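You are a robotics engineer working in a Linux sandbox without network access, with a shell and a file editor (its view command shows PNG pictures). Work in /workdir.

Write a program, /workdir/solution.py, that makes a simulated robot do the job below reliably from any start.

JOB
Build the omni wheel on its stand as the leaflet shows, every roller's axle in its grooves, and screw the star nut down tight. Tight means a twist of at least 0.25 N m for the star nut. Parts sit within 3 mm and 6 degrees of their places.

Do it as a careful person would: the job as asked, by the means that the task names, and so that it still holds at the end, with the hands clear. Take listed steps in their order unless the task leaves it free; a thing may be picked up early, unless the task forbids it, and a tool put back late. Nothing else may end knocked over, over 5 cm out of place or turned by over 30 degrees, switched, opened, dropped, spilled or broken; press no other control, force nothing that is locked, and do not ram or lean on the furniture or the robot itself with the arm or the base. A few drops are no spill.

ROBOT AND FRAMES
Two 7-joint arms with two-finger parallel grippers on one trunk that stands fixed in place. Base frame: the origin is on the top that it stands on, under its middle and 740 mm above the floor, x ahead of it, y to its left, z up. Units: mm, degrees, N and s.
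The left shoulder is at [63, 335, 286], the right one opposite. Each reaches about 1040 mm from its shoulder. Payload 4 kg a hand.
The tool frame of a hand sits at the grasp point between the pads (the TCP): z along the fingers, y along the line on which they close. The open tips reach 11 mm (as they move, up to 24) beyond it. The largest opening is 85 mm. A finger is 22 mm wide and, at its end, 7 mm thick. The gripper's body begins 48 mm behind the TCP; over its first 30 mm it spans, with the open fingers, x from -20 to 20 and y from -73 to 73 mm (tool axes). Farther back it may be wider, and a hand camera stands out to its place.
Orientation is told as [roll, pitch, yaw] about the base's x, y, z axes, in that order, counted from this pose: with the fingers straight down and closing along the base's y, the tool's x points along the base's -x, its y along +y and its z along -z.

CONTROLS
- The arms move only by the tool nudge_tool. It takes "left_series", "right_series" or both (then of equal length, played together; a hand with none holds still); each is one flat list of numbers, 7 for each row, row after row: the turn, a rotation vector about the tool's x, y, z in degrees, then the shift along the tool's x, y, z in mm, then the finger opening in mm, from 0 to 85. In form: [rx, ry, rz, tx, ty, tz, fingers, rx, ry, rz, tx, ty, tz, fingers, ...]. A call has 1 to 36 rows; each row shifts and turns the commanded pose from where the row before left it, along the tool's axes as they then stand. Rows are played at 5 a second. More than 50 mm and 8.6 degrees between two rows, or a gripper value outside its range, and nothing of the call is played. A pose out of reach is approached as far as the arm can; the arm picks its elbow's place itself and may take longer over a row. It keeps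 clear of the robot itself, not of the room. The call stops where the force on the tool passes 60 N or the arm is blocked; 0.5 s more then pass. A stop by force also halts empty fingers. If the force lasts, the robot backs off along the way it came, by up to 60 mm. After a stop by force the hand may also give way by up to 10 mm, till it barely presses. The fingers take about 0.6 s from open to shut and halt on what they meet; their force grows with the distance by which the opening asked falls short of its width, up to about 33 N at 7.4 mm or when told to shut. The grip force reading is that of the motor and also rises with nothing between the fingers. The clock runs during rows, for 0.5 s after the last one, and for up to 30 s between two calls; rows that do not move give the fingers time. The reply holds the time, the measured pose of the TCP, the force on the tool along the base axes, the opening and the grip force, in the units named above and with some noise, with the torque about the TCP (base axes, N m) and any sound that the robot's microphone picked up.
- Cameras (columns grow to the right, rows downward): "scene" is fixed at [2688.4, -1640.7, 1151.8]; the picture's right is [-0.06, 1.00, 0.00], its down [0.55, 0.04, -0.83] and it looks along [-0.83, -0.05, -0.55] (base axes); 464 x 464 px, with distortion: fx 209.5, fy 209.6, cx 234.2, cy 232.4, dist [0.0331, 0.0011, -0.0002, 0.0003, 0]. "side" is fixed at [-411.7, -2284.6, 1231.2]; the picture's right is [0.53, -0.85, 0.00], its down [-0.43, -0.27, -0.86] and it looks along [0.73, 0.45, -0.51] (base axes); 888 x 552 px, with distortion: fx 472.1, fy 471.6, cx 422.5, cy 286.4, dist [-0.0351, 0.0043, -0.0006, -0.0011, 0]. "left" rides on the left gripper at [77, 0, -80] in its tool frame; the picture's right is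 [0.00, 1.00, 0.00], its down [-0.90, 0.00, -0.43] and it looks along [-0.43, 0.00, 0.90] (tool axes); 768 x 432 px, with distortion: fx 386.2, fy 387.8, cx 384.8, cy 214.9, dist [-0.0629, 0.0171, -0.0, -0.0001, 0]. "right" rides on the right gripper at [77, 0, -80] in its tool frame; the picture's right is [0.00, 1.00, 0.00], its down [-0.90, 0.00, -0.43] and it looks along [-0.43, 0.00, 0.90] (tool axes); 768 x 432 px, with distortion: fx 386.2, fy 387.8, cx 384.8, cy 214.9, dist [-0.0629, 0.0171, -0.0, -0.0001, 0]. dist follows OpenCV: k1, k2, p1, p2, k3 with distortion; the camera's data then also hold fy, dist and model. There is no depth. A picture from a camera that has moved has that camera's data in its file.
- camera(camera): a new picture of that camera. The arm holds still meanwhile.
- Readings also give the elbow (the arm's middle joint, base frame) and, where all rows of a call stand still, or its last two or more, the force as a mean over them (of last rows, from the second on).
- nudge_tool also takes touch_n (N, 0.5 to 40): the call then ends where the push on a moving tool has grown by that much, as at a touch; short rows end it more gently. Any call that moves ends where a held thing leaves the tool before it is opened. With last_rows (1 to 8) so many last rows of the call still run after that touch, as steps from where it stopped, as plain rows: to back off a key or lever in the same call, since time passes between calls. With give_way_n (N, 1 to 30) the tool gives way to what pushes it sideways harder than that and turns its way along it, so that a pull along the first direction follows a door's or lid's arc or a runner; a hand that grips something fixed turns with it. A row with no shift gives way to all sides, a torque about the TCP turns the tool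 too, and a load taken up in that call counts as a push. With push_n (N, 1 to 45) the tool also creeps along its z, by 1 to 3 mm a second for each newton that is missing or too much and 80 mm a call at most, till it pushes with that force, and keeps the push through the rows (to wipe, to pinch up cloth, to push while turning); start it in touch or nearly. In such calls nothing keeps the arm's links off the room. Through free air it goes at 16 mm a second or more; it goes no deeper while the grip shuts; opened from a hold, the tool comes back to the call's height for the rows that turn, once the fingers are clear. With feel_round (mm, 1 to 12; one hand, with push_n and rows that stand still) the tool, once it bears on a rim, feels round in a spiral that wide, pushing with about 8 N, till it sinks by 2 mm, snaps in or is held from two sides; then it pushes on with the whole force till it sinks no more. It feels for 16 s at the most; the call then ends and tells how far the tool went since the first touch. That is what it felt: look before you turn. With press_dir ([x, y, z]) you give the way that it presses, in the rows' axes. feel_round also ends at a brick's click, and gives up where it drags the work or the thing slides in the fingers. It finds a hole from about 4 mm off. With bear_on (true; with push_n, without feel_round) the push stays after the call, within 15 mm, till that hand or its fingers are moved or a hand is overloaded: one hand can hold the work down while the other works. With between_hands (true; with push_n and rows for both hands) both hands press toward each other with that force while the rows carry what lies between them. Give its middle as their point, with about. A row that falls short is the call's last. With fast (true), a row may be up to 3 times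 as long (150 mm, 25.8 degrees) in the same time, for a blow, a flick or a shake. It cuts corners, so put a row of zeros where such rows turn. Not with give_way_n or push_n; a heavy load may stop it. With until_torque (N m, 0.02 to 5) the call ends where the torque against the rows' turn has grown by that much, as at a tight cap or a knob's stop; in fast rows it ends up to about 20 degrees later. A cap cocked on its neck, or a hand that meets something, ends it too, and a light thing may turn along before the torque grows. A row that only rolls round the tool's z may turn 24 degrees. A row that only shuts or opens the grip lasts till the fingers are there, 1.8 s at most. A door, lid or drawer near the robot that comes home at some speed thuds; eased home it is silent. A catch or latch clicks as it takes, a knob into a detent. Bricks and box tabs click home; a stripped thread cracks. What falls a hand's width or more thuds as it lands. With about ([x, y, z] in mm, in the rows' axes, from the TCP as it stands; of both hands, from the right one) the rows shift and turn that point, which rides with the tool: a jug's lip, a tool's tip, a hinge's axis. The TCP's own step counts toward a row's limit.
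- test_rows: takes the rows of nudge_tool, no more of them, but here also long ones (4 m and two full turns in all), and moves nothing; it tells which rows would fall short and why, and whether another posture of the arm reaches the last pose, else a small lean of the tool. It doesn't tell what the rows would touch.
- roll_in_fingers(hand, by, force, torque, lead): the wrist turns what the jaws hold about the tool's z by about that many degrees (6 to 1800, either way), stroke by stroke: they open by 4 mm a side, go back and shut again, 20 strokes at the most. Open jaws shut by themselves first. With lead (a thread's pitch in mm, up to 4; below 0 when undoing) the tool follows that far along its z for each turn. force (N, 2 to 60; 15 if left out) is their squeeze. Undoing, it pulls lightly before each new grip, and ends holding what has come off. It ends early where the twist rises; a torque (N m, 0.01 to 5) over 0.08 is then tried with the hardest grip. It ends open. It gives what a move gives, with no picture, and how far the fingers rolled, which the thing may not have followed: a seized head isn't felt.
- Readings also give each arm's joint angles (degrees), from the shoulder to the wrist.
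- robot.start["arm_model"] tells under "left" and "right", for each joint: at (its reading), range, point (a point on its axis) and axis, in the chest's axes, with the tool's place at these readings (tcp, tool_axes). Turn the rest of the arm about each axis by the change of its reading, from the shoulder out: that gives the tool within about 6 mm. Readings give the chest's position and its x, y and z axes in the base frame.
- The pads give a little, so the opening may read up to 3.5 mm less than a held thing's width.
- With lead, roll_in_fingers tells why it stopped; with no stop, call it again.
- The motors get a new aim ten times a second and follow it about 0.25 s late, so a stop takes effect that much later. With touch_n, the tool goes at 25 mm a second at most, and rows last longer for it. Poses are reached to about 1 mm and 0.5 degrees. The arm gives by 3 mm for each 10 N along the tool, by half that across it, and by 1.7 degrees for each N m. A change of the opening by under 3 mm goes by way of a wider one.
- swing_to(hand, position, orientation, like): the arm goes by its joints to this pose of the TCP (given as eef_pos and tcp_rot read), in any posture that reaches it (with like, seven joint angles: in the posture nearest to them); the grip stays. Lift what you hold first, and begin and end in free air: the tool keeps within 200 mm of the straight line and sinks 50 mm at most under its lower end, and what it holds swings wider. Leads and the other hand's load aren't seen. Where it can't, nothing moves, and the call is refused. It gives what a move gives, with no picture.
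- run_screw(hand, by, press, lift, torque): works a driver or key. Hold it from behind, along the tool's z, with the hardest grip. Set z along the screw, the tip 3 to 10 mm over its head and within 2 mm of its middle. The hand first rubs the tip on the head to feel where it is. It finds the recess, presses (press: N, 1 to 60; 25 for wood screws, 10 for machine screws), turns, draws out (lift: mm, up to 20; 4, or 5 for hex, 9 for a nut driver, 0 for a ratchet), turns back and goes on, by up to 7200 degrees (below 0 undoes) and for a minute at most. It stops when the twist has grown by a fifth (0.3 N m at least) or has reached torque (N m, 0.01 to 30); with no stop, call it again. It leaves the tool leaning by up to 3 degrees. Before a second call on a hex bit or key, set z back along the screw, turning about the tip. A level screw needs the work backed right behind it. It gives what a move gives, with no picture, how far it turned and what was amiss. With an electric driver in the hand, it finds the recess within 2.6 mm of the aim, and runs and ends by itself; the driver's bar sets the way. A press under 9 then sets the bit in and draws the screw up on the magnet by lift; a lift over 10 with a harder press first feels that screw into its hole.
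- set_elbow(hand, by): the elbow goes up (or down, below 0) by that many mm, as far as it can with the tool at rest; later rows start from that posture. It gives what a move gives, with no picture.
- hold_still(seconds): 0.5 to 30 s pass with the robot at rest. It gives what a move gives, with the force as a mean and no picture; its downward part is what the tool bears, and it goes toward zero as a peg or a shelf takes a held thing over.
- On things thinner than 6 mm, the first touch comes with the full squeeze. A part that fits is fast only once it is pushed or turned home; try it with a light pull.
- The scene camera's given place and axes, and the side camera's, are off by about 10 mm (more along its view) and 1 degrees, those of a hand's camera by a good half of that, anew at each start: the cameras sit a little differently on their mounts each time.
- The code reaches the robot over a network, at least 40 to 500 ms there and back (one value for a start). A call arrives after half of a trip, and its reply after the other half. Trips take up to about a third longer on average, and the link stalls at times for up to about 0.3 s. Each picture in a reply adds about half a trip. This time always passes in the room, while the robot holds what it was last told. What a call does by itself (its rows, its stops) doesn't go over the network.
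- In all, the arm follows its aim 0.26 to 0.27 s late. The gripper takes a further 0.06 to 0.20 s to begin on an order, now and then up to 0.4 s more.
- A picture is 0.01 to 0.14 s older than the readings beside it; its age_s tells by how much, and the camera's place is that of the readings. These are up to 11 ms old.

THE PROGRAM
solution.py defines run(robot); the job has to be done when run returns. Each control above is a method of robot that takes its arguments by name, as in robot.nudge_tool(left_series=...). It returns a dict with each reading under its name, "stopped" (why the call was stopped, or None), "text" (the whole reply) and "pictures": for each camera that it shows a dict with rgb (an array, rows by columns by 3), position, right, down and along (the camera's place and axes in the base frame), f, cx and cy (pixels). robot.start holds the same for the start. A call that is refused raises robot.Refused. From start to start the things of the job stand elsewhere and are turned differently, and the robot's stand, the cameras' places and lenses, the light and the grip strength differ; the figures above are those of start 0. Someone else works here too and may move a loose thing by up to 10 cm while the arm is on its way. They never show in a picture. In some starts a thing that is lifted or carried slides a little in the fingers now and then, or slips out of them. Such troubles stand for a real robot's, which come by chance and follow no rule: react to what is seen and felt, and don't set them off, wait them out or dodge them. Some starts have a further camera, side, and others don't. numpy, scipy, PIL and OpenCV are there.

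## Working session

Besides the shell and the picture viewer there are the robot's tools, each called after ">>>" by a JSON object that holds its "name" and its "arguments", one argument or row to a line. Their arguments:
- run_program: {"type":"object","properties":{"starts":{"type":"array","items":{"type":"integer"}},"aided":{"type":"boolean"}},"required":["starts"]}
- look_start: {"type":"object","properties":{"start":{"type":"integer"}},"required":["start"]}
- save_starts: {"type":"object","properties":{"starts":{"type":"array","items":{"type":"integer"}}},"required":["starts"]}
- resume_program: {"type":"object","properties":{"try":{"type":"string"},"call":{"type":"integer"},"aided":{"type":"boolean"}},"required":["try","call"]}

Start 0 reads:
t: 0.0
left_eef_pos: [543.3, -6.3, 318.0]
left_tcp_rot: [0.0, 0.0, 0.0]
left_wrist_force: [-0.1, 0.2, 0.1]
left_moment: [0.02, -0.01, -0.04]
left_grip_width: 85.3
left_gripper_force: 0.0
left_joint angles: [28.8, 41.9, -16.2, 44.4, 10.8, 94.8, 139.9]
left_elbow: [306.3, 200.8, 599.1]
right_eef_pos: [464.4, -567.2, 309.1]
right_tcp_rot: [0.0, 0.0, 0.0]
right_wrist_force: [0.1, -0.8, -0.5]
right_moment: [0.02, 0.02, -0.01]
right_grip_width: 85.2
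right_gripper_force: 0.0
right_joint angles: [-6.9, 24.3, 36.9, 79.1, -14.5, 81.3, -136.4]
right_elbow: [234.9, -357.2, 669.6]
chest position: [0.1, 0.0, 285.9]
chest axes: [[1.0, 0.0, 0.0], [0.0, 1.0, 0.0], [0.0, 0.0, 1.0]]
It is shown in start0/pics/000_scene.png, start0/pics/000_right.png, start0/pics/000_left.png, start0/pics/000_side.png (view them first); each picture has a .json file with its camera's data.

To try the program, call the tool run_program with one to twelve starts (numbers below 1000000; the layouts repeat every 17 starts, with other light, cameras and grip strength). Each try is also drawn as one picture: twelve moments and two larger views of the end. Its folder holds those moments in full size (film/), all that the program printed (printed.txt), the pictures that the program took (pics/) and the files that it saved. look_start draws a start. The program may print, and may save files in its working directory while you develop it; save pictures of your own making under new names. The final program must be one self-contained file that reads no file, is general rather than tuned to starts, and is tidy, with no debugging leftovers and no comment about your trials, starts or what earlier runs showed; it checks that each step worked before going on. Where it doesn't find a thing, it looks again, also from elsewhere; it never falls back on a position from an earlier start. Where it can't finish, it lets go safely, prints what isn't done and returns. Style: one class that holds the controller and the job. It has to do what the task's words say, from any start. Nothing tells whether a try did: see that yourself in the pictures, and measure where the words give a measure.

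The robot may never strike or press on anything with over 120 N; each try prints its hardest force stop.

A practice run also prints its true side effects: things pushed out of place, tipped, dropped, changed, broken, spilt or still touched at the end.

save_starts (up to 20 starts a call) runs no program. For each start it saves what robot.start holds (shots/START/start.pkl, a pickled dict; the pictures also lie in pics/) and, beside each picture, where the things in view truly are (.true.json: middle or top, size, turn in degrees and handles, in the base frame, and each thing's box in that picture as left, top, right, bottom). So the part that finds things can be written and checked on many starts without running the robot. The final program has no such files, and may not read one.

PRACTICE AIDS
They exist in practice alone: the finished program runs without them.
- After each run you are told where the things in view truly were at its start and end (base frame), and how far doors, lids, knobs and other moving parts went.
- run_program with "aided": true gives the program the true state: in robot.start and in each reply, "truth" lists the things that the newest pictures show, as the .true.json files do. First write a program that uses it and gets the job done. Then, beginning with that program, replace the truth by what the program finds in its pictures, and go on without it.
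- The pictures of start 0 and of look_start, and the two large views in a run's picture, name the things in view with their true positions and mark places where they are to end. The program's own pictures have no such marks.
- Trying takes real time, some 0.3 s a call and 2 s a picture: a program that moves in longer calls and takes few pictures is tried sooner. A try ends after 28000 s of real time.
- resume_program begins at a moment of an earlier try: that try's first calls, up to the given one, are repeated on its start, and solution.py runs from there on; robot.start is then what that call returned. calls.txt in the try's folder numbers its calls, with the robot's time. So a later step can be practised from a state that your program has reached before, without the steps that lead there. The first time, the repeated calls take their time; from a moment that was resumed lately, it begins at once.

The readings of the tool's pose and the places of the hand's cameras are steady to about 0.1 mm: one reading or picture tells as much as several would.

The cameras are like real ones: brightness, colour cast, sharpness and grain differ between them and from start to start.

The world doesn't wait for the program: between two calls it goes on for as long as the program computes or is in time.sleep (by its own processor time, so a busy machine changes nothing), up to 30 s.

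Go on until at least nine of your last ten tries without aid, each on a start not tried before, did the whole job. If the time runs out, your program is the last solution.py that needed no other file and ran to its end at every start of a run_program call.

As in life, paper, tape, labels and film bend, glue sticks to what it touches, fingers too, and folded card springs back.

```bash
cd /workdir; ls -laR . | head -50; cat start0/pics/*.json; nproc; free -g; python3 -c "import cv2, scipy, numpy; print(cv2.__version__, scipy.__version__, numpy.__version__)"; python3 --version
```

```text
.:
total 16
drwxr-xr-x  4 agent agent 4096 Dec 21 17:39 .
drwxr-xr-x 22 root  root  4096 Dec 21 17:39 ..
drwxr-xr-x  2 agent agent 4096 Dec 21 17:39 pics
drwxr-xr-x  3 agent agent 4096 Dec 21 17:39 start0

./pics:
total 8
drwxr-xr-x 2 agent agent 4096 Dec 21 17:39 .
drwxr-xr-x 4 agent agent 4096 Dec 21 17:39 ..

./start0:
total 12
drwxr-xr-x 3 agent agent 4096 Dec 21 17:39 .
drwxr-xr-x 4 agent agent 4096 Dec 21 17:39 ..
drwxr-xr-x 2 agent agent 4096 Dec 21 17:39 pics

./start0/pics:
total 1740
drwxr-xr-x 2 agent agent   4096 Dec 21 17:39 .
drwxr-xr-x 3 agent agent   4096 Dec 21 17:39 ..
-rw-r--r-- 1 agent agent    261 Jan  1  1970 000_left.json
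-rw-r--r-- 1 agent agent 414593 Jan  1  1970 000_left.png
-rw-r--r-- 1 agent agent    270 Jan  1  1970 000_right.json
-rw-r--r-- 1 agent agent 385349 Jan  1  1970 000_right.png
-rw-r--r-- 1 agent agent    277 Jan  1  1970 000_scene.json
-rw-r--r-- 1 agent agent 288648 Jan  1  1970 000_scene.png
-rw-r--r-- 1 agent agent    277 Jan  1  1970 000_side.json
-rw-r--r-- 1 agent agent 657789 Jan  1  1970 000_side.png
{"position": [467.3, -6.2, 397.9], "right": [-0.0012, 1.0, 0.0], "down": [0.9028, 0.0011, 0.43], "along": [0.43, 0.0005, -0.9028], "f": 386.2, "cx": 384.8, "cy": 214.9, "fy": 387.8, "dist": [-0.0629, 0.0171, -0.0, -0.0001, 0], "model": "radial", "age_s": 0.115}{"position": [387.2, -567.1, 388.7], "right": [-0.0009, 1.0, -0.0002], "down": [0.9028, 0.0009, 0.4302], "along": [0.4302, 0.0002, -0.9028], "f": 386.2, "cx": 384.8, "cy": 214.9, "fy": 387.8, "dist": [-0.0629, 0.0171, -0.0, -0.0001, 0], "model": "radial", "age_s": 0.13}{"position": [2688.4, -1640.7, 1151.8], "right": [-0.0641, 0.9979, 0.0], "down": [0.5527, 0.0355, -0.8326], "along": [-0.8309, -0.0534, -0.5539], "f": 209.5, "cx": 234.2, "cy": 232.4, "fy": 209.6, "dist": [0.0331, 0.0011, -0.0002, 0.0003, 0], "model": "radial", "age_s": 0.117}{"position": [-411.7, -2284.6, 1231.2], "right": [0.5287, -0.8488, 0.0], "down": [-0.4329, -0.2696, -0.8602], "along": [0.7302, 0.4548, -0.51], "f": 472.1, "cx": 422.5, "cy": 286.4, "fy": 471.6, "dist": [-0.0351, 0.0043, -0.0006, -0.0011, 0], "model": "radial", "age_s": 0.119}2
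               total        used        free      shared  buff/cache   available
Mem:               3           0           3           0           0           3
Swap:              0           0           0
4.12.0 1.16.1 2.3.5
Python 3.13.15
```

View /workdir/start0/pics/000_scene.png

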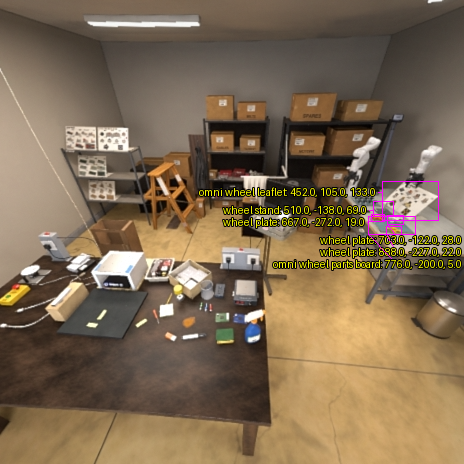

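View /workdir/start0/pics/000_right.png

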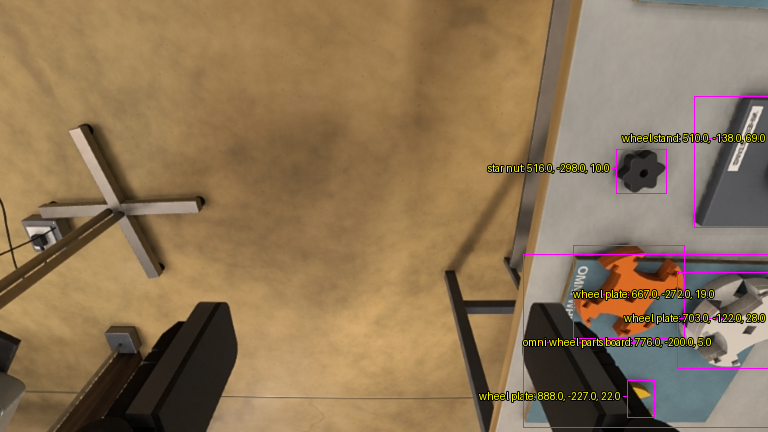

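View /workdir/start0/pics/000_left.png

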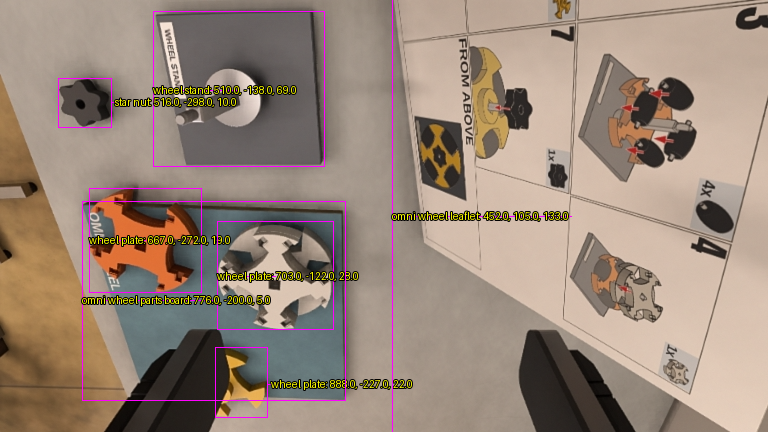

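View /workdir/start0/pics/000_side.png

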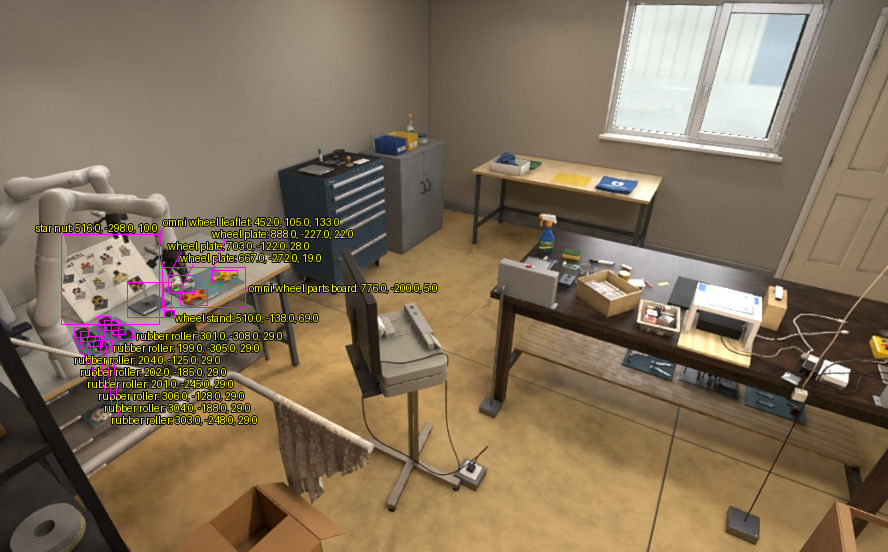

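>>> {"name": "save_starts", "arguments": {
  "starts": [0,1,2,3,4,5,6,7,8,9,10,11,12,13,14,15,16]
}}

```text
shots/0: start.pkl, pics/000_scene.true.json, pics/000_right.true.json, pics/000_left.true.json, pics/000_side.true.json
shots/1: start.pkl, pics/000_scene.true.json, pics/000_right.true.json, pics/000_left.true.json, pics/000_side.true.json
shots/2: start.pkl, pics/000_scene.true.json, pics/000_right.true.json, pics/000_left.true.json, pics/000_side.true.json
shots/3: start.pkl, pics/000_scene.true.json, pics/000_right.true.json, pics/000_left.true.json, pics/000_side.true.json
shots/4: start.pkl, pics/000_scene.true.json, pics/000_right.true.json, pics/000_left.true.json, pics/000_side.true.json
shots/5: start.pkl, pics/000_scene.true.json, pics/000_right.true.json, pics/000_left.true.json, pics/000_side.true.json
shots/6: start.pkl, pics/000_scene.true.json, pics/000_right.true.json, pics/000_left.true.json, pics/000_side.true.json
shots/7: start.pkl, pics/000_scene.true.json, pics/000_right.true.json, pics/000_left.true.json, pics/000_side.true.json
shots/8: start.pkl, pics/000_scene.true.json, pics/000_right.true.json, pics/000_left.true.json, pics/000_side.true.json
shots/9: start.pkl, pics/000_scene.true.json, pics/000_right.true.json, pics/000_left.true.json, pics/000_side.true.json
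shots/10: start.pkl, pics/000_scene.true.json, pics/000_right.true.json, pics/000_left.true.json, pics/000_side.true.json
shots/11: start.pkl, pics/000_scene.true.json, pics/000_right.true.json, pics/000_left.true.json, pics/000_side.true.json
shots/12: start.pkl, pics/000_scene.true.json, pics/000_right.true.json, pics/000_left.true.json, pics/000_side.true.json
shots/13: start.pkl, pics/000_scene.true.json, pics/000_right.true.json, pics/000_left.true.json, pics/000_side.true.json
shots/14: start.pkl, pics/000_scene.true.json, pics/000_right.true.json, pics/000_left.true.json, pics/000_side.true.json
shots/15: start.pkl, pics/000_scene.true.json, pics/000_right.true.json, pics/000_left.true.json, pics/000_side.true.json
shots/16: start.pkl, pics/000_scene.true.json, pics/000_right.true.json, pics/000_left.true.json, pics/000_side.true.json
```

```bash
cd /workdir; ls -R shots | head -40; cat shots/0/pics/*left.true.json 2>/dev/null || find . -name "*.true.json" | head
```

```text
shots:
0
1
10
11
12
13
14
15
16
2
3
4
5
6
7
8
9

shots/0:
pics
start.pkl

shots/0/pics:
000_left.json
000_left.png
000_left.true.json
000_right.json
000_right.png
000_right.true.json
000_scene.json
000_scene.png
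000_scene.true.json
000_side.json
000_side.png
000_side.true.json

shots/1:
pics
start.pkl
{"time_s": 0.0, "things": [{"name": "wheel stand", "centre": [510.0, -138.0, 69.0], "size": [140.0, 140.0, 138.0], "yaw": 0.0, "tilt": 0, "foot_top_z": [0.0, 138.0], "box": [153, 11, 324, 166]}, {"name": "rubber roller", "centre": [204.0, -125.0, 29.0], "size": [62.0, 32.0, 32.0], "yaw": -1.0, "tilt": 15, "foot_top_z": [9.0, 48.0]}, {"name": "rubber roller", "centre": [202.0, -185.0, 29.0], "size": [62.0, 32.0, 32.0], "yaw": -1.0, "tilt": 15, "foot_top_z": [9.0, 48.0]}, {"name": "rubber roller", "centre": [201.0, -245.0, 29.0], "size": [62.0, 32.0, 32.0], "yaw": -1.0, "tilt": 15, "foot_top_z": [9.0, 48.0]}, {"name": "rubber roller", "centre": [199.0, -305.0, 29.0], "size": [62.0, 32.0, 32.0], "yaw": -1.0, "tilt": 15, "foot_top_z": [9.0, 48.0]}, {"name": "rubber roller", "centre": [306.0, -128.0, 29.0], "size": [62.0, 32.0, 32.0], "yaw": -1.0, "tilt": 15, "foot_top_z": [9.0, 48.0]}, {"name": "rubber roller", "centre": [304.0, -188.0, 29.0], "size": [62.0, 32.0, 32.0], "yaw": -1.0, "tilt": 15, "foot_top_z": [9.0, 48.0]}, {"name": "rubber roller", "centre": [303.0, -248.0, 29.0], "size": [62.0, 32.0, 32.0], "yaw": -1.0, "tilt": 15, "foot_top_z": [9.0, 48.0]}, {"name": "rubber roller", "centre": [301.0, -308.0, 29.0], "size": [62.0, 32.0, 32.0], "yaw": -1.0, "tilt": 15, "foot_top_z": [9.0, 48.0]}, {"name": "wheel plate", "centre": [667.0, -272.0, 19.0], "size": [112.0, 112.0, 18.0], "yaw": -21.0, "tilt": 0, "foot_top_z": [10.0, 28.0], "box": [89, 188, 201, 292]}, {"name": "wheel plate", "centre": [703.0, -122.0, 28.0], "size": [122.0, 122.0, 36.0], "yaw": -8.0, "tilt": 0, "foot_top_z": [10.0, 46.0], "box": [217, 221, 333, 329]}, {"name": "wheel plate", "centre": [888.0, -227.0, 22.0],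 "size": [122.0, 122.0, 24.0], "yaw": -23.0, "tilt": 0, "foot_top_z": [10.0, 34.0], "box": [215, 347, 267, 417]}, {"name": "star nut", "centre": [516.0, -298.0, 10.0], "size": [45.0, 40.0, 19.0], "yaw": 107.0, "tilt": 0, "foot_top_z": [0.0, 19.0], "box": [58, 78, 111, 127]}, {"name": "omni wheel leaflet", "centre": [452.0, 105.0, 133.0], "size": [420.0, 193.0, 265.0], "yaw": 9.0, "tilt": 0, "foot_top_z": [0.0, 265.0], "box": [392, -13, 770, 442]}, {"name": "omni wheel parts board", "centre": [776.0, -200.0, 5.0], "size": [290.0, 290.0, 10.0], "yaw": -2.0, "tilt": 0, "foot_top_z": [0.0, 10.0], "box": [82, 201, 345, 400]}]}
```

```bash
cd /workdir; cat > show_true.py <<'E'
import json,glob,pickle,sys
for s in range(17):
    d=pickle.load(open(f'shots/{s}/start.pkl','rb'))
    th={}
    for f in glob.glob(f'shots/{s}/pics/*.true.json'):
        for t in json.load(open(f))['things']:
            th[(t['name'],tuple(t['centre']))]=t
    print('--- start',s, list(d['pictures']), d['left_eef_pos'], d['left_tcp_rot'], d['right_eef_pos'], d['right_tcp_rot'], d['chest position'])
    for k,t in th.items():
        if 'roller' in t['name']: continue
        print('  ',t['name'],t['centre'],t['size'],t['yaw'],t['tilt'],t['foot_top_z'])
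    print('   rollers',[(t['centre'],t['yaw'],t['tilt']) for t in th.values() if 'roller' in t['name']], set(tuple(t['size']) for t in th.values() if 'roller' in t['name']))
E
python3 show_true.py; python3 -c "
import pickle
d=pickle.load(open('shots/0/start.pkl','rb'))
for k,v in d.items():
    if k!='pictures': print(k,v)
print({k:(v if k!='rgb' else v.shape) for k,v in d['pictures']['left'].items()})
"
```

```text
--- start 0 ['scene', 'right', 'left', 'side'] [543.3, -6.3, 318.0] [0.0, 0.0, 0.0] [464.4, -567.2, 309.1] [0.0, 0.0, 0.0] [0.1, 0.0, 285.9]
   wheel stand [510.0, -138.0, 69.0] [140.0, 140.0, 138.0] 0.0 0 [0.0, 138.0]
   wheel plate [667.0, -272.0, 19.0] [112.0, 112.0, 18.0] -21.0 0 [10.0, 28.0]
   wheel plate [703.0, -122.0, 28.0] [122.0, 122.0, 36.0] -8.0 0 [10.0, 46.0]
   wheel plate [888.0, -227.0, 22.0] [122.0, 122.0, 24.0] -23.0 0 [10.0, 34.0]
   star nut [516.0, -298.0, 10.0] [45.0, 40.0, 19.0] 107.0 0 [0.0, 19.0]
   omni wheel leaflet [452.0, 105.0, 133.0] [420.0, 193.0, 265.0] 9.0 0 [0.0, 265.0]
   omni wheel parts board [776.0, -200.0, 5.0] [290.0, 290.0, 10.0] -2.0 0 [0.0, 10.0]
   rollers [([204.0, -125.0, 29.0], -1.0, 15), ([202.0, -185.0, 29.0], -1.0, 15), ([201.0, -245.0, 29.0], -1.0, 15), ([199.0, -305.0, 29.0], -1.0, 15), ([306.0, -128.0, 29.0], -1.0, 15), ([304.0, -188.0, 29.0], -1.0, 15), ([303.0, -248.0, 29.0], -1.0, 15), ([301.0, -308.0, 29.0], -1.0, 15)] {(62.0, 32.0, 32.0)}
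--- start 1 ['scene', 'right', 'left', 'side'] [543.2, 17.8, 333.4] [0.0, 0.0, 0.0] [487.1, -458.2, 345.8] [-0.1, -0.1, 0.1] [0.0, -0.1, 285.7]
   wheel stand [513.0, -94.0, 69.0] [140.0, 140.0, 138.0] -164.0 0 [0.0, 138.0]
   wheel plate [492.0, -312.0, 9.0] [112.0, 112.0, 18.0] 25.0 0 [0.0, 18.0]
   wheel plate [679.0, -307.0, 28.0] [122.0, 122.0, 36.0] -39.0 0 [10.0, 46.0]
   wheel plate [891.0, -242.0, 22.0] [122.0, 122.0, 24.0] -115.0 0 [10.0, 34.0]
   star nut [702.0, -29.0, 14.0] [45.0, 40.0, 19.0] -91.0 26 [-5.0, 32.0]
   omni wheel leaflet [436.0, 124.0, 133.0] [420.0, 193.0, 265.0] 5.0 0 [0.0, 265.0]
   omni wheel parts board [770.0, -188.0, 5.0] [290.0, 290.0, 10.0] 0.0 0 [0.0, 10.0]
   rollers [([210.0, -123.0, 29.0], -4.0, 15), ([206.0, -183.0, 29.0], -4.0, 15), ([202.0, -243.0, 29.0], -4.0, 15), ([199.0, -303.0, 29.0], -4.0, 15), ([312.0, -129.0, 29.0], -4.0, 15), ([308.0, -189.0, 29.0], -4.0, 15), ([304.0, -249.0, 29.0], -4.0, 15), ([301.0, -309.0, 29.0], -4.0, 15)] {(62.0, 32.0, 32.0)}
--- start 2 ['scene', 'right', 'left', 'side'] [542.4, -30.9, 330.5] [0.0, 0.0, 0.0] [417.6, -493.5, 268.8] [0.0, 0.0, 0.0] [0.1, -0.2, 285.9]
   wheel stand [523.0, -105.0, 69.0] [140.0, 140.0, 138.0] 3.0 0 [0.0, 138.0]
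   wheel plate [490.0, -274.0, 9.0] [112.0, 112.0, 18.0] -146.0 0 [0.0, 18.0]
   wheel plate [689.0, -136.0, 28.0] [122.0, 122.0, 36.0] -8.0 0 [10.0, 46.0]
   wheel plate [865.0, -330.0, 22.0] [122.0, 122.0, 24.0] -85.0 0 [10.0, 34.0]
   star nut [643.0, -324.0, 20.0] [45.0, 40.0, 19.0] 48.0 0 [10.0, 29.0]
   omni wheel leaflet [526.0, 132.0, 133.0] [420.0, 193.0, 265.0] -14.0 0 [0.0, 265.0]
   omni wheel parts board [247.0, -205.0, 16.0] [220.0, 250.0, 32.0] 2.0 0 [0.0, 32.0]
   omni wheel parts board [762.0, -213.0, 5.0] [290.0, 290.0, 10.0] -2.0 0 [0.0, 10.0]
   rollers [([193.0, -118.0, 29.0], 2.0, 15), ([195.0, -178.0, 29.0], 2.0, 15), ([198.0, -238.0, 29.0], 2.0, 15), ([200.0, -298.0, 29.0], 2.0, 15), ([295.0, -114.0, 29.0], 2.0, 15), ([297.0, -174.0, 29.0], 2.0, 15), ([300.0, -234.0, 29.0], 2.0, 15), ([302.0, -294.0, 29.0], 2.0, 15)] {(62.0, 32.0, 32.0)}
--- start 3 ['scene', 'right', 'left', 'side'] [536.5, -86.3, 271.7] [0.0, 0.0, 0.0] [410.8, -496.6, 332.0] [0.0, 0.0, 0.0] [0.1, 0.2, 285.9]
   wheel stand [493.0, -291.0, 69.0] [140.0, 140.0, 138.0] -162.0 0 [0.0, 138.0]
   wheel plate [681.0, -292.0, 19.0] [112.0, 112.0, 18.0] -169.0 0 [10.0, 28.0]
   wheel plate [648.0, -116.0, 28.0] [122.0, 122.0, 36.0] 174.0 0 [10.0, 46.0]
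   wheel plate [820.0, -101.0, 22.0] [122.0, 122.0, 24.0] 102.0 0 [10.0, 34.0]
   star nut [900.0, -252.0, 20.0] [45.0, 40.0, 19.0] 125.0 0 [10.0, 29.0]
   omni wheel leaflet [462.0, 89.0, 133.0] [420.0, 193.0, 265.0] 4.0 0 [0.0, 265.0]
   omni wheel parts board [776.0, -212.0, 5.0] [290.0, 290.0, 10.0] 6.0 0 [0.0, 10.0]
   omni wheel parts board [261.0, -211.0, 16.0] [220.0, 250.0, 32.0] 5.0 0 [0.0, 32.0]
   rollers [([203.0, -127.0, 29.0], 5.0, 15), ([208.0, -187.0, 29.0], 5.0, 15), ([213.0, -246.0, 29.0], 5.0, 15), ([218.0, -306.0, 29.0], 5.0, 15), ([304.0, -118.0, 29.0], 5.0, 15), ([310.0, -178.0, 29.0], 5.0, 15), ([315.0, -238.0, 29.0], 5.0, 15), ([320.0, -297.0, 29.0], 5.0, 15)] {(62.0, 32.0, 32.0)}
--- start 4 ['scene', 'right', 'left', 'side'] [458.3, 36.3, 255.3] [0.0, 0.0, 0.0] [497.4, -545.1, 298.9] [0.0, -0.1, 0.0] [0.2, 0.0, 286.0]
   wheel stand [491.0, -139.0, 69.0] [140.0, 140.0, 138.0] 0.0 0 [0.0, 138.0]
   wheel plate [677.0, -313.0, 19.0] [112.0, 112.0, 18.0] 101.0 0 [10.0, 28.0]
   wheel plate [739.0, -121.0, 28.0] [122.0, 122.0, 36.0] -56.0 0 [10.0, 46.0]
   wheel plate [954.0, -123.0, 22.0] [122.0, 122.0, 24.0] -165.0 0 [10.0, 34.0]
   star nut [973.0, -276.0, 12.0] [45.0, 40.0, 19.0] 125.0 11 [-4.0, 27.0]
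   omni wheel leaflet [420.0, 119.0, 133.0] [420.0, 193.0, 265.0] -10.0 0 [0.0, 265.0]
   omni wheel parts board [257.0, -184.0, 16.0] [220.0, 250.0, 32.0] -1.0 0 [0.0, 32.0]
   rollers [([208.0, -93.0, 29.0], -1.0, 15), ([207.0, -153.0, 29.0], -1.0, 15), ([205.0, -213.0, 29.0], -1.0, 15), ([204.0, -273.0, 29.0], -1.0, 15), ([310.0, -96.0, 29.0], -1.0, 15), ([309.0, -156.0, 29.0], -1.0, 15), ([307.0, -216.0, 29.0], -1.0, 15), ([306.0, -276.0, 29.0], -1.0, 15)] {(62.0, 32.0, 32.0)}
--- start 5 ['scene', 'right', 'left', 'side'] [542.7, 29.4, 331.1] [0.0, 0.0, 0.0] [436.6, -448.3, 309.1] [0.0, 0.0, 0.0] [-0.1, 0.0, 285.7]
   wheel stand [511.0, -254.0, 69.0] [140.0, 140.0, 138.0] 163.0 0 [0.0, 138.0]
   wheel plate [689.0, -333.0, 19.0] [112.0, 112.0, 18.0] 91.0 0 [10.0, 28.0]
   wheel plate [705.0, -124.0, 28.0] [122.0, 122.0, 36.0] -5.0 0 [10.0, 46.0]
   wheel plate [883.0, -155.0, 22.0] [122.0, 122.0, 24.0] 82.0 0 [10.0, 34.0]
   star nut [816.0, -20.0, 10.0] [45.0, 40.0, 19.0] 50.0 0 [0.0, 19.0]
   omni wheel leaflet [518.0, 85.0, 133.0] [420.0, 193.0, 265.0] 2.0 0 [0.0, 265.0]
   omni wheel parts board [253.0, -207.0, 16.0] [220.0, 250.0, 32.0] 9.0 0 [0.0, 32.0]
   rollers [([188.0, -127.0, 29.0], 9.0, 15), ([198.0, -186.0, 29.0], 9.0, 15), ([207.0, -245.0, 29.0], 9.0, 15), ([217.0, -304.0, 29.0], 9.0, 15), ([289.0, -110.0, 29.0], 9.0, 15), ([298.0, -169.0, 29.0], 9.0, 15), ([308.0, -229.0, 29.0], 9.0, 15), ([318.0, -288.0, 29.0], 9.0, 15)] {(62.0, 32.0, 32.0)}
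--- start 6 ['scene', 'right', 'left', 'side'] [376.0, -16.4, 355.5] [0.0, 0.0, 0.0] [478.1, -550.1, 249.2] [0.0, 0.0, 0.0] [0.1, -0.2, 285.8]
   wheel stand [498.0, -121.0, 69.0] [140.0, 140.0, 138.0] 164.0 0 [0.0, 138.0]
   wheel plate [749.0, -325.0, 19.0] [112.0, 112.0, 18.0] -114.0 0 [10.0, 28.0]
   wheel plate [719.0, -117.0, 28.0] [122.0, 122.0, 36.0] -10.0 0 [10.0, 46.0]
   wheel plate [882.0, -62.0, 22.0] [122.0, 122.0, 24.0] 78.0 0 [10.0, 34.0]
   star nut [539.0, -251.0, 10.0] [45.0, 40.0, 19.0] 176.0 0 [0.0, 19.0]
   omni wheel leaflet [530.0, 153.0, 133.0] [420.0, 193.0, 265.0] 18.0 0 [0.0, 265.0]
   omni wheel parts board [246.0, -184.0, 16.0] [220.0, 250.0, 32.0] 7.0 0 [0.0, 32.0]
   rollers [([185.0, -101.0, 29.0], 7.0, 15), ([192.0, -161.0, 29.0], 7.0, 15), ([199.0, -220.0, 29.0], 7.0, 15), ([206.0, -280.0, 29.0], 7.0, 15), ([286.0, -89.0, 29.0], 7.0, 15), ([293.0, -149.0, 29.0], 7.0, 15), ([300.0, -208.0, 29.0], 7.0, 15), ([307.0, -268.0, 29.0], 7.0, 15)] {(62.0, 32.0, 32.0)}
--- start 7 ['scene', 'right', 'left', 'side'] [457.5, 46.3, 250.2] [0.0, 0.0, 0.0] [437.0, -449.6, 349.0] [0.0, -0.1, 0.0] [0.1, 0.1, 285.9]
   wheel stand [491.0, -84.0, 69.0] [140.0, 140.0, 138.0] 176.0 0 [0.0, 138.0]
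   wheel plate [505.0, -312.0, 9.0] [112.0, 112.0, 18.0] -83.0 0 [0.0, 18.0]
   wheel plate [748.0, -89.0, 28.0] [122.0, 122.0, 36.0] 17.0 0 [10.0, 46.0]
   wheel plate [704.0, -280.0, 22.0] [122.0, 122.0, 24.0] 148.0 0 [10.0, 34.0]
   star nut [883.0, -288.0, 20.0] [45.0, 40.0, 19.0] 36.0 0 [10.0, 29.0]
   omni wheel leaflet [470.0, 149.0, 133.0] [420.0, 193.0, 265.0] 9.0 0 [0.0, 265.0]
   omni wheel parts board [269.0, -223.0, 16.0] [220.0, 250.0, 32.0] -7.0 0 [0.0, 32.0]
   green main board [510.0, 32.0, -176.0] [300.0, 180.0, 27.0] 90.0 0 [-190.0, -163.0]
   rollers [([230.0, -128.0, 29.0], -7.0, 15), ([223.0, -188.0, 29.0], -7.0, 15), ([215.0, -247.0, 29.0], -7.0, 15), ([207.0, -307.0, 29.0], -7.0, 15), ([331.0, -141.0, 29.0], -7.0, 15), ([324.0, -201.0, 29.0], -7.0, 15), ([316.0, -260.0, 29.0], -7.0, 15), ([308.0, -320.0, 29.0], -7.0, 15)] {(62.0, 32.0, 32.0)}
--- start 8 ['scene', 'right', 'left', 'side'] [543.0, -11.9, 297.8] [0.0, 0.0, 0.0] [410.2, -434.3, 295.6] [0.0, 0.0, 0.0] [0.0, -0.2, 285.9]
   wheel stand [499.0, -92.0, 69.0] [140.0, 140.0, 138.0] 98.0 0 [0.0, 138.0]
   wheel plate [610.0, -296.0, 17.0] [112.0, 112.0, 18.0] -85.0 8 [0.0, 34.0]
   wheel plate [745.0, -89.0, 28.0] [122.0, 122.0, 36.0] 142.0 0 [10.0, 46.0]
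   wheel plate [922.0, -85.0, 22.0] [122.0, 122.0, 24.0] -79.0 0 [10.0, 34.0]
   star nut [751.0, -310.0, 20.0] [45.0, 40.0, 19.0] -48.0 0 [10.0, 29.0]
   omni wheel leaflet [473.0, 137.0, 133.0] [420.0, 193.0, 265.0] 3.0 0 [0.0, 265.0]
   omni wheel parts board [263.0, -223.0, 16.0] [220.0, 250.0, 32.0] 1.0 0 [0.0, 32.0]
   omni wheel parts board [775.0, -177.0, 5.0] [290.0, 290.0, 10.0] -2.0 0 [0.0, 10.0]
   rollers [([211.0, -135.0, 29.0], 1.0, 15), ([212.0, -195.0, 29.0], 1.0, 15), ([213.0, -255.0, 29.0], 1.0, 15), ([214.0, -315.0, 29.0], 1.0, 15), ([313.0, -133.0, 29.0], 1.0, 15), ([314.0, -193.0, 29.0], 1.0, 15), ([315.0, -253.0, 29.0], 1.0, 15), ([316.0, -313.0, 29.0], 1.0, 15)] {(62.0, 32.0, 32.0)}
--- start 9 ['scene', 'right', 'left', 'side'] [538.1, 76.4, 341.4] [0.0, 0.0, 0.0] [429.1, -457.1, 251.3] [0.1, 0.0, 0.0] [-0.1, 0.1, 285.9]
   wheel stand [515.0, -91.0, 69.0] [140.0, 140.0, 138.0] -73.0 0 [0.0, 138.0]
   wheel plate [711.0, -311.0, 19.0] [112.0, 112.0, 18.0] 42.0 0 [10.0, 28.0]
   wheel plate [713.0, -131.0, 28.0] [122.0, 122.0, 36.0] 4.0 0 [10.0, 46.0]
   wheel plate [855.0, -31.0, 22.0] [122.0, 122.0, 24.0] -10.0 9 [-3.0, 46.0]
   star nut [966.0, -211.0, 11.0] [45.0, 40.0, 19.0] 35.0 11 [-3.0, 26.0]
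   omni wheel leaflet [554.0, 151.0, 133.0] [420.0, 193.0, 265.0] 1.0 0 [0.0, 265.0]
   omni wheel parts board [249.0, -181.0, 16.0] [220.0, 250.0, 32.0] 2.0 0 [0.0, 32.0]
   rollers [([196.0, -93.0, 29.0], 2.0, 15), ([197.0, -153.0, 29.0], 2.0, 15), ([199.0, -213.0, 29.0], 2.0, 15), ([200.0, -273.0, 29.0], 2.0, 15), ([298.0, -90.0, 29.0], 2.0, 15), ([299.0, -150.0, 29.0], 2.0, 15), ([301.0, -210.0, 29.0], 2.0, 15), ([302.0, -270.0, 29.0], 2.0, 15)] {(62.0, 32.0, 32.0)}
--- start 10 ['scene', 'right', 'left', 'side'] [539.9, -60.6, 307.7] [0.0, 0.0, 0.0] [391.8, -545.2, 342.0] [0.0, 0.0, 0.0] [-0.2, -0.1, 285.8]
   wheel stand [508.0, -276.0, 69.0] [140.0, 140.0, 138.0] 147.0 0 [0.0, 138.0]
   wheel plate [701.0, -240.0, 19.0] [112.0, 112.0, 18.0] 7.0 0 [10.0, 28.0]
   wheel plate [693.0, -90.0, 28.0] [122.0, 122.0, 36.0] -3.0 0 [10.0, 46.0]
   wheel plate [922.0, -120.0, 21.0] [122.0, 122.0, 24.0] 138.0 9 [-5.0, 47.0]
   star nut [834.0, -296.0, 20.0] [45.0, 40.0, 19.0] 41.0 0 [10.0, 29.0]
   omni wheel leaflet [526.0, 148.0, 133.0] [420.0, 193.0, 265.0] 3.0 0 [0.0, 265.0]
   omni wheel parts board [772.0, -161.0, 5.0] [290.0, 290.0, 10.0] 3.0 0 [0.0, 10.0]
   omni wheel parts board [258.0, -207.0, 16.0] [220.0, 250.0, 32.0] -11.0 0 [0.0, 32.0]
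   rollers [([225.0, -109.0, 29.0], -11.0, 15), ([214.0, -168.0, 29.0], -11.0, 15), ([203.0, -227.0, 29.0], -11.0, 15), ([191.0, -286.0, 29.0], -11.0, 15), ([325.0, -129.0, 29.0], -11.0, 15), ([314.0, -188.0, 29.0], -11.0, 15), ([303.0, -247.0, 29.0], -11.0, 15), ([291.0, -306.0, 29.0], -11.0, 15)] {(62.0, 32.0, 32.0)}
--- start 11 ['scene', 'right', 'left', 'side'] [543.3, 4.7, 322.8] [0.0, 0.0, 0.0] [433.4, -420.4, 346.1] [0.0, -0.1, 0.1] [0.0, -0.1, 286.0]
   wheel stand [502.0, -115.0, 69.0] [140.0, 140.0, 138.0] 138.0 0 [0.0, 138.0]
   wheel plate [737.0, -296.0, 19.0] [112.0, 112.0, 18.0] -112.0 0 [10.0, 28.0]
   wheel plate [704.0, -94.0, 28.0] [122.0, 122.0, 36.0] -4.0 0 [10.0, 46.0]
   wheel plate [873.0, -43.0, 22.0] [122.0, 122.0, 24.0] 132.0 0 [10.0, 34.0]
   star nut [576.0, -257.0, 10.0] [45.0, 40.0, 19.0] -69.0 0 [0.0, 19.0]
   omni wheel leaflet [474.0, 140.0, 133.0] [420.0, 193.0, 265.0] -10.0 0 [0.0, 265.0]
   omni wheel parts board [782.0, -166.0, 5.0] [290.0, 290.0, 10.0] 2.0 0 [0.0, 10.0]
   omni wheel parts board [251.0, -221.0, 16.0] [220.0, 250.0, 32.0] -9.0 0 [0.0, 32.0]
   rollers [([215.0, -125.0, 29.0], -9.0, 15), ([205.0, -184.0, 29.0], -9.0, 15), ([196.0, -244.0, 29.0], -9.0, 15), ([186.0, -303.0, 29.0], -9.0, 15), ([316.0, -141.0, 29.0], -9.0, 15), ([306.0, -201.0, 29.0], -9.0, 15), ([297.0, -260.0, 29.0], -9.0, 15), ([287.0, -319.0, 29.0], -9.0, 15)] {(62.0, 32.0, 32.0)}
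--- start 12 ['scene', 'right', 'left', 'side'] [376.2, 0.5, 271.1] [0.0, 0.0, 0.1] [467.1, -507.6, 294.4] [0.0, 0.0, 0.0] [-0.2, -0.1, 285.9]
   wheel stand [486.0, -283.0, 69.0] [140.0, 140.0, 138.0] -8.0 0 [0.0, 138.0]
   wheel plate [672.0, -290.0, 19.0] [112.0, 112.0, 18.0] -128.0 0 [10.0, 28.0]
   wheel plate [506.0, -88.0, 18.0] [122.0, 122.0, 36.0] 56.0 0 [0.0, 36.0]
   wheel plate [855.0, -179.0, 22.0] [122.0, 122.0, 24.0] 106.0 0 [10.0, 34.0]
   star nut [867.0, -337.0, 20.0] [45.0, 40.0, 19.0] 5.0 0 [10.0, 29.0]
   omni wheel leaflet [505.0, 156.0, 133.0] [420.0, 193.0, 265.0] 5.0 0 [0.0, 265.0]
   omni wheel parts board [254.0, -210.0, 16.0] [220.0, 250.0, 32.0] 11.0 0 [0.0, 32.0]
   rollers [([187.0, -132.0, 29.0], 11.0, 15), ([199.0, -191.0, 29.0], 11.0, 15), ([210.0, -250.0, 29.0], 11.0, 15), ([221.0, -309.0, 29.0], 11.0, 15), ([288.0, -113.0, 29.0], 11.0, 15), ([299.0, -172.0, 29.0], 11.0, 15), ([310.0, -231.0, 29.0], 11.0, 15), ([321.0, -290.0, 29.0], 11.0, 15)] {(62.0, 32.0, 32.0)}
--- start 13 ['scene', 'right', 'left', 'side'] [376.1, 4.6, 353.7] [0.0, 0.0, 0.0] [461.4, -443.0, 313.5] [0.0, 0.0, 0.1] [-0.1, -0.0, 286.0]
   wheel stand [506.0, -213.0, 69.0] [140.0, 140.0, 138.0] -71.0 0 [0.0, 138.0]
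   wheel plate [739.0, -284.0, 19.0] [112.0, 112.0, 18.0] 179.0 0 [10.0, 28.0]
   wheel plate [691.0, -121.0, 28.0] [122.0, 122.0, 36.0] 172.0 0 [10.0, 46.0]
   wheel plate [890.0, -73.0, 21.0] [122.0, 122.0, 24.0] -57.0 9 [-4.0, 46.0]
   star nut [900.0, -282.0, 20.0] [45.0, 40.0, 19.0] -66.0 0 [10.0, 29.0]
   omni wheel leaflet [409.0, 144.0, 133.0] [420.0, 193.0, 265.0] 15.0 0 [0.0, 265.0]
   omni wheel parts board [258.0, -198.0, 16.0] [220.0, 250.0, 32.0] 3.0 0 [0.0, 32.0]
   rollers [([202.0, -112.0, 29.0], 3.0, 15), ([206.0, -171.0, 29.0], 3.0, 15), ([209.0, -231.0, 29.0], 3.0, 15), ([212.0, -291.0, 29.0], 3.0, 15), ([304.0, -106.0, 29.0], 3.0, 15), ([307.0, -166.0, 29.0], 3.0, 15), ([311.0, -226.0, 29.0], 3.0, 15), ([314.0, -286.0, 29.0], 3.0, 15)] {(62.0, 32.0, 32.0)}
--- start 14 ['scene', 'right', 'left', 'side'] [543.3, 13.1, 283.4] [0.0, 0.0, 0.0] [497.1, -438.2, 344.7] [-0.1, -0.1, 0.1] [-0.0, -0.0, 285.7]
   wheel stand [501.0, -209.0, 69.0] [140.0, 140.0, 138.0] 120.0 0 [0.0, 138.0]
   wheel plate [716.0, -263.0, 19.0] [112.0, 112.0, 18.0] -97.0 0 [10.0, 28.0]
   wheel plate [689.0, -113.0, 28.0] [122.0, 122.0, 36.0] -3.0 0 [10.0, 46.0]
   wheel plate [864.0, -47.0, 22.0] [122.0, 122.0, 24.0] -71.0 0 [10.0, 34.0]
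   star nut [906.0, -188.0, 20.0] [45.0, 40.0, 19.0] -147.0 0 [10.0, 29.0]
   omni wheel leaflet [457.0, 118.0, 133.0] [420.0, 193.0, 265.0] 10.0 0 [0.0, 265.0]
   omni wheel parts board [768.0, -185.0, 5.0] [290.0, 290.0, 10.0] 3.0 0 [0.0, 10.0]
   rollers [([208.0, -123.0, 29.0], -1.0, 15), ([207.0, -183.0, 29.0], -1.0, 15), ([207.0, -243.0, 29.0], -1.0, 15), ([206.0, -303.0, 29.0], -1.0, 15), ([310.0, -124.0, 29.0], -1.0, 15), ([309.0, -184.0, 29.0], -1.0, 15), ([309.0, -244.0, 29.0], -1.0, 15), ([308.0, -304.0, 29.0], -1.0, 15)] {(62.0, 32.0, 32.0)}
--- start 15 ['scene', 'right', 'left', 'side'] [376.3, 3.8, 249.7] [0.0, 0.0, 0.0] [413.6, -471.1, 316.1] [0.0, 0.0, 0.0] [0.1, 0.1, 285.9]
   wheel stand [510.0, -138.0, 69.0] [140.0, 140.0, 138.0] 0.0 0 [0.0, 138.0]
   wheel plate [691.0, -301.0, 19.0] [112.0, 112.0, 18.0] 73.0 0 [10.0, 28.0]
   wheel plate [694.0, -122.0, 28.0] [122.0, 122.0, 36.0] -7.0 0 [10.0, 46.0]
   wheel plate [883.0, -135.0, 22.0] [122.0, 122.0, 24.0] 38.0 0 [10.0, 34.0]
   star nut [532.0, -264.0, 10.0] [45.0, 40.0, 19.0] -167.0 0 [0.0, 19.0]
   omni wheel leaflet [495.0, 97.0, 133.0] [420.0, 193.0, 265.0] -4.0 0 [0.0, 265.0]
   omni wheel parts board [263.0, -204.0, 16.0] [220.0, 250.0, 32.0] -15.0 0 [0.0, 32.0]
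   rollers [([237.0, -105.0, 29.0], -15.0, 15), ([222.0, -163.0, 29.0], -15.0, 15), ([206.0, -220.0, 29.0], -15.0, 15), ([190.0, -278.0, 29.0], -15.0, 15), ([336.0, -132.0, 29.0], -15.0, 15), ([320.0, -190.0, 29.0], -15.0, 15), ([304.0, -248.0, 29.0], -15.0, 15), ([288.0, -305.0, 29.0], -15.0, 15)] {(62.0, 32.0, 32.0)}
--- start 16 ['scene', 'right', 'left', 'side'] [539.9, -61.7, 285.0] [0.0, 0.0, 0.0] [456.1, -430.2, 258.6] [0.1, 0.0, 0.0] [-0.1, -0.0, 285.7]
   wheel stand [517.0, -185.0, 69.0] [140.0, 140.0, 138.0] 162.0 0 [0.0, 138.0]
   wheel plate [721.0, -334.0, 19.0] [112.0, 112.0, 18.0] -96.0 0 [10.0, 28.0]
   wheel plate [710.0, -126.0, 28.0] [122.0, 122.0, 36.0] -10.0 0 [10.0, 46.0]
   wheel plate [894.0, -140.0, 22.0] [122.0, 122.0, 24.0] -89.0 0 [10.0, 34.0]
   star nut [837.0, -377.0, 10.0] [45.0, 40.0, 19.0] 120.0 0 [0.0, 19.0]
   omni wheel leaflet [535.0, 121.0, 133.0] [420.0, 193.0, 265.0] -3.0 0 [0.0, 265.0]
   omni wheel parts board [273.0, -216.0, 16.0] [220.0, 250.0, 32.0] 15.0 0 [0.0, 32.0]
   omni wheel parts board [780.0, -206.0, 5.0] [290.0, 290.0, 10.0] -4.0 0 [0.0, 10.0]
   rollers [([201.0, -143.0, 29.0], 15.0, 15), ([216.0, -201.0, 29.0], 15.0, 15), ([231.0, -259.0, 29.0], 15.0, 15), ([246.0, -317.0, 29.0], 15.0, 15), ([299.0, -117.0, 29.0], 15.0, 15), ([315.0, -175.0, 29.0], 15.0, 15), ([330.0, -233.0, 29.0], 15.0, 15), ([345.0, -291.0, 29.0], 15.0, 15)] {(62.0, 32.0, 32.0)}
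stopped None
text t: 0.0
left_eef_pos: [543.3, -6.3, 318.0]
left_tcp_rot: [0.0, 0.0, 0.0]
left_wrist_force: [-0.1, 0.2, 0.1]
left_moment: [0.02, -0.01, -0.04]
left_grip_width: 85.3
left_gripper_force: 0.0
left_joint angles: [28.8, 41.9, -16.2, 44.4, 10.8, 94.8, 139.9]
left_elbow: [306.3, 200.8, 599.1]
right_eef_pos: [464.4, -567.2, 309.1]
right_tcp_rot: [0.0, 0.0, 0.0]
right_wrist_force: [0.1, -0.8, -0.5]
right_moment: [0.02, 0.02, -0.01]
right_grip_width: 85.2
right_gripper_force: 0.0
right_joint angles: [-6.9, 24.3, 36.9, 79.1, -14.5, 81.3, -136.4]
right_elbow: [234.9, -357.2, 669.6]
chest position: [0.1, 0.0, 285.9]
chest axes: [[1.0, 0.0, 0.0], [0.0, 1.0, 0.0], [0.0, 0.0, 1.0]]
t 0.0
left_eef_pos [543.3, -6.3, 318.0]
left_tcp_rot [0.0, 0.0, 0.0]
left_wrist_force [-0.1, 0.2, 0.1]
left_moment [0.02, -0.01, -0.04]
left_grip_width 85.3
left_gripper_force 0.0
left_joint angles [28.8, 41.9, -16.2, 44.4, 10.8, 94.8, 139.9]
left_elbow [306.3, 200.8, 599.1]
right_eef_pos [464.4, -567.2, 309.1]
right_tcp_rot [0.0, 0.0, 0.0]
right_wrist_force [0.1, -0.8, -0.5]
right_moment [0.02, 0.02, -0.01]
right_grip_width 85.2
right_gripper_force 0.0
right_joint angles [-6.9, 24.3, 36.9, 79.1, -14.5, 81.3, -136.4]
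right_elbow [234.9, -357.2, 669.6]
chest position [0.1, 0.0, 285.9]
chest axes [[1.0, 0.0, 0.0], [0.0, 1.0, 0.0], [0.0, 0.0, 1.0]]
arm_model {'left': {'at': [28.78, 41.91, -16.19, 44.38, 10.77, 94.76, 139.93], 'range': [[-175.0, 175.0], [-126.0, 126.0], [-175.0, 175.0], [2.0, 145.0], [-175.0, 175.0], [-117.0, 117.0], [-175.0, 175.0]], 'point': [[60.0, 330.0, -128.3], [62.6, 334.7, 0.0], [188.8, 272.7, 156.6], [307.9, 200.3, 314.3], [462.8, 61.9, 332.9], [543.4, -6.2, 341.7], [543.4, -6.4, 174.3]], 'axis': [[0.0, 0.0, -1.0], [0.4814, 0.8765, 0.0], [0.5855, -0.3216, 0.7442], [0.6442, 0.7419, -0.1862], [0.7627, -0.6413, 0.0833], [0.6436, 0.7654, -0.0001], [0.0002, -0.0002, -1.0]], 'slides': [False, False, False, False, False, False, False], 'tcp': [543.4, -6.4, 32.2], 'tool_axes': [[-1.0, -0.0002, -0.0002], [-0.0002, 1.0, -0.0002], [0.0002, -0.0002, -1.0]]}, 'right': {'at': [-6.94, 24.32, 36.9, 79.08, -14.5, 81.29, -136.44], 'range': [[-175.0, 175.0], [-126.0, 126.0], [-175.0, 175.0], [2.0, 145.0], [-175.0, 175.0], [-117.0, 117.0], [-175.0, 175.0]], 'point': [[60.0, -330.0, -128.3], [59.3, -335.3, 0.0], [144.6, -352.1, 191.7], [234.7, -358.0, 381.9], [388.1, -495.3, 348.9], [464.1, -567.4, 332.9], [464.3, -567.3, 165.4]], 'axis': [[0.0, 0.0, 1.0], [0.1209, 0.9927, 0.0], [-0.4089, 0.0498, -0.9112], [0.6398, 0.7277, -0.2473], [-0.7164, 0.6812, 0.1508], [0.6891, 0.7247, 0.0001], [-0.0005, 0.0004, 1.0]], 'slides': [False, False, False, False, False, False, False], 'tcp': [464.4, -567.3, 23.4], 'tool_axes': [[-1.0, 0.0, -0.0005], [0.0, 1.0, -0.0004], [0.0005, -0.0004, -1.0]]}}
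{'position': array([467.3,  -6.2, 397.9]), 'right': array([-0.0012,  1.    ,  0.    ]), 'down': array([0.9028, 0.0011, 0.43  ]), 'along': array([ 4.300e-01,  5.000e-04, -9.028e-01]), 'f': 386.2, 'cx': 384.8, 'cy': 214.9, 'fy': 387.8, 'dist': array([-0.0629,  0.0171, -0.    , -0.0001,  0.    ]), 'model': 'radial', 'age_s': 0.115, 'rgb': (432, 768, 3)}
```

```bash
cd /workdir; mkdir -p view; cat > mosaic0.py <<'E'
import pickle,cv2,numpy as np
for name,ss in (('a',range(0,6)),('b',range(6,12)),('c',range(12,17))):
    ims=[]
    for s in ss:
        d=pickle.load(open(f'shots/{s}/start.pkl','rb'))
        im=d['pictures']['left']['rgb'][:,:,::-1].copy()
        cv2.putText(im,str(s),(10,30),0,1,(0,255,0),2)
        ims.append(im)
    while len(ims)<6: ims.append(ims[0]*0)
    cv2.imwrite(f'view/m_{name}.png',np.vstack([np.hstack(ims[i:i+2]) for i in (0,2,4)]))
E
python3 mosaic0.py
```

```text
(no output)
```

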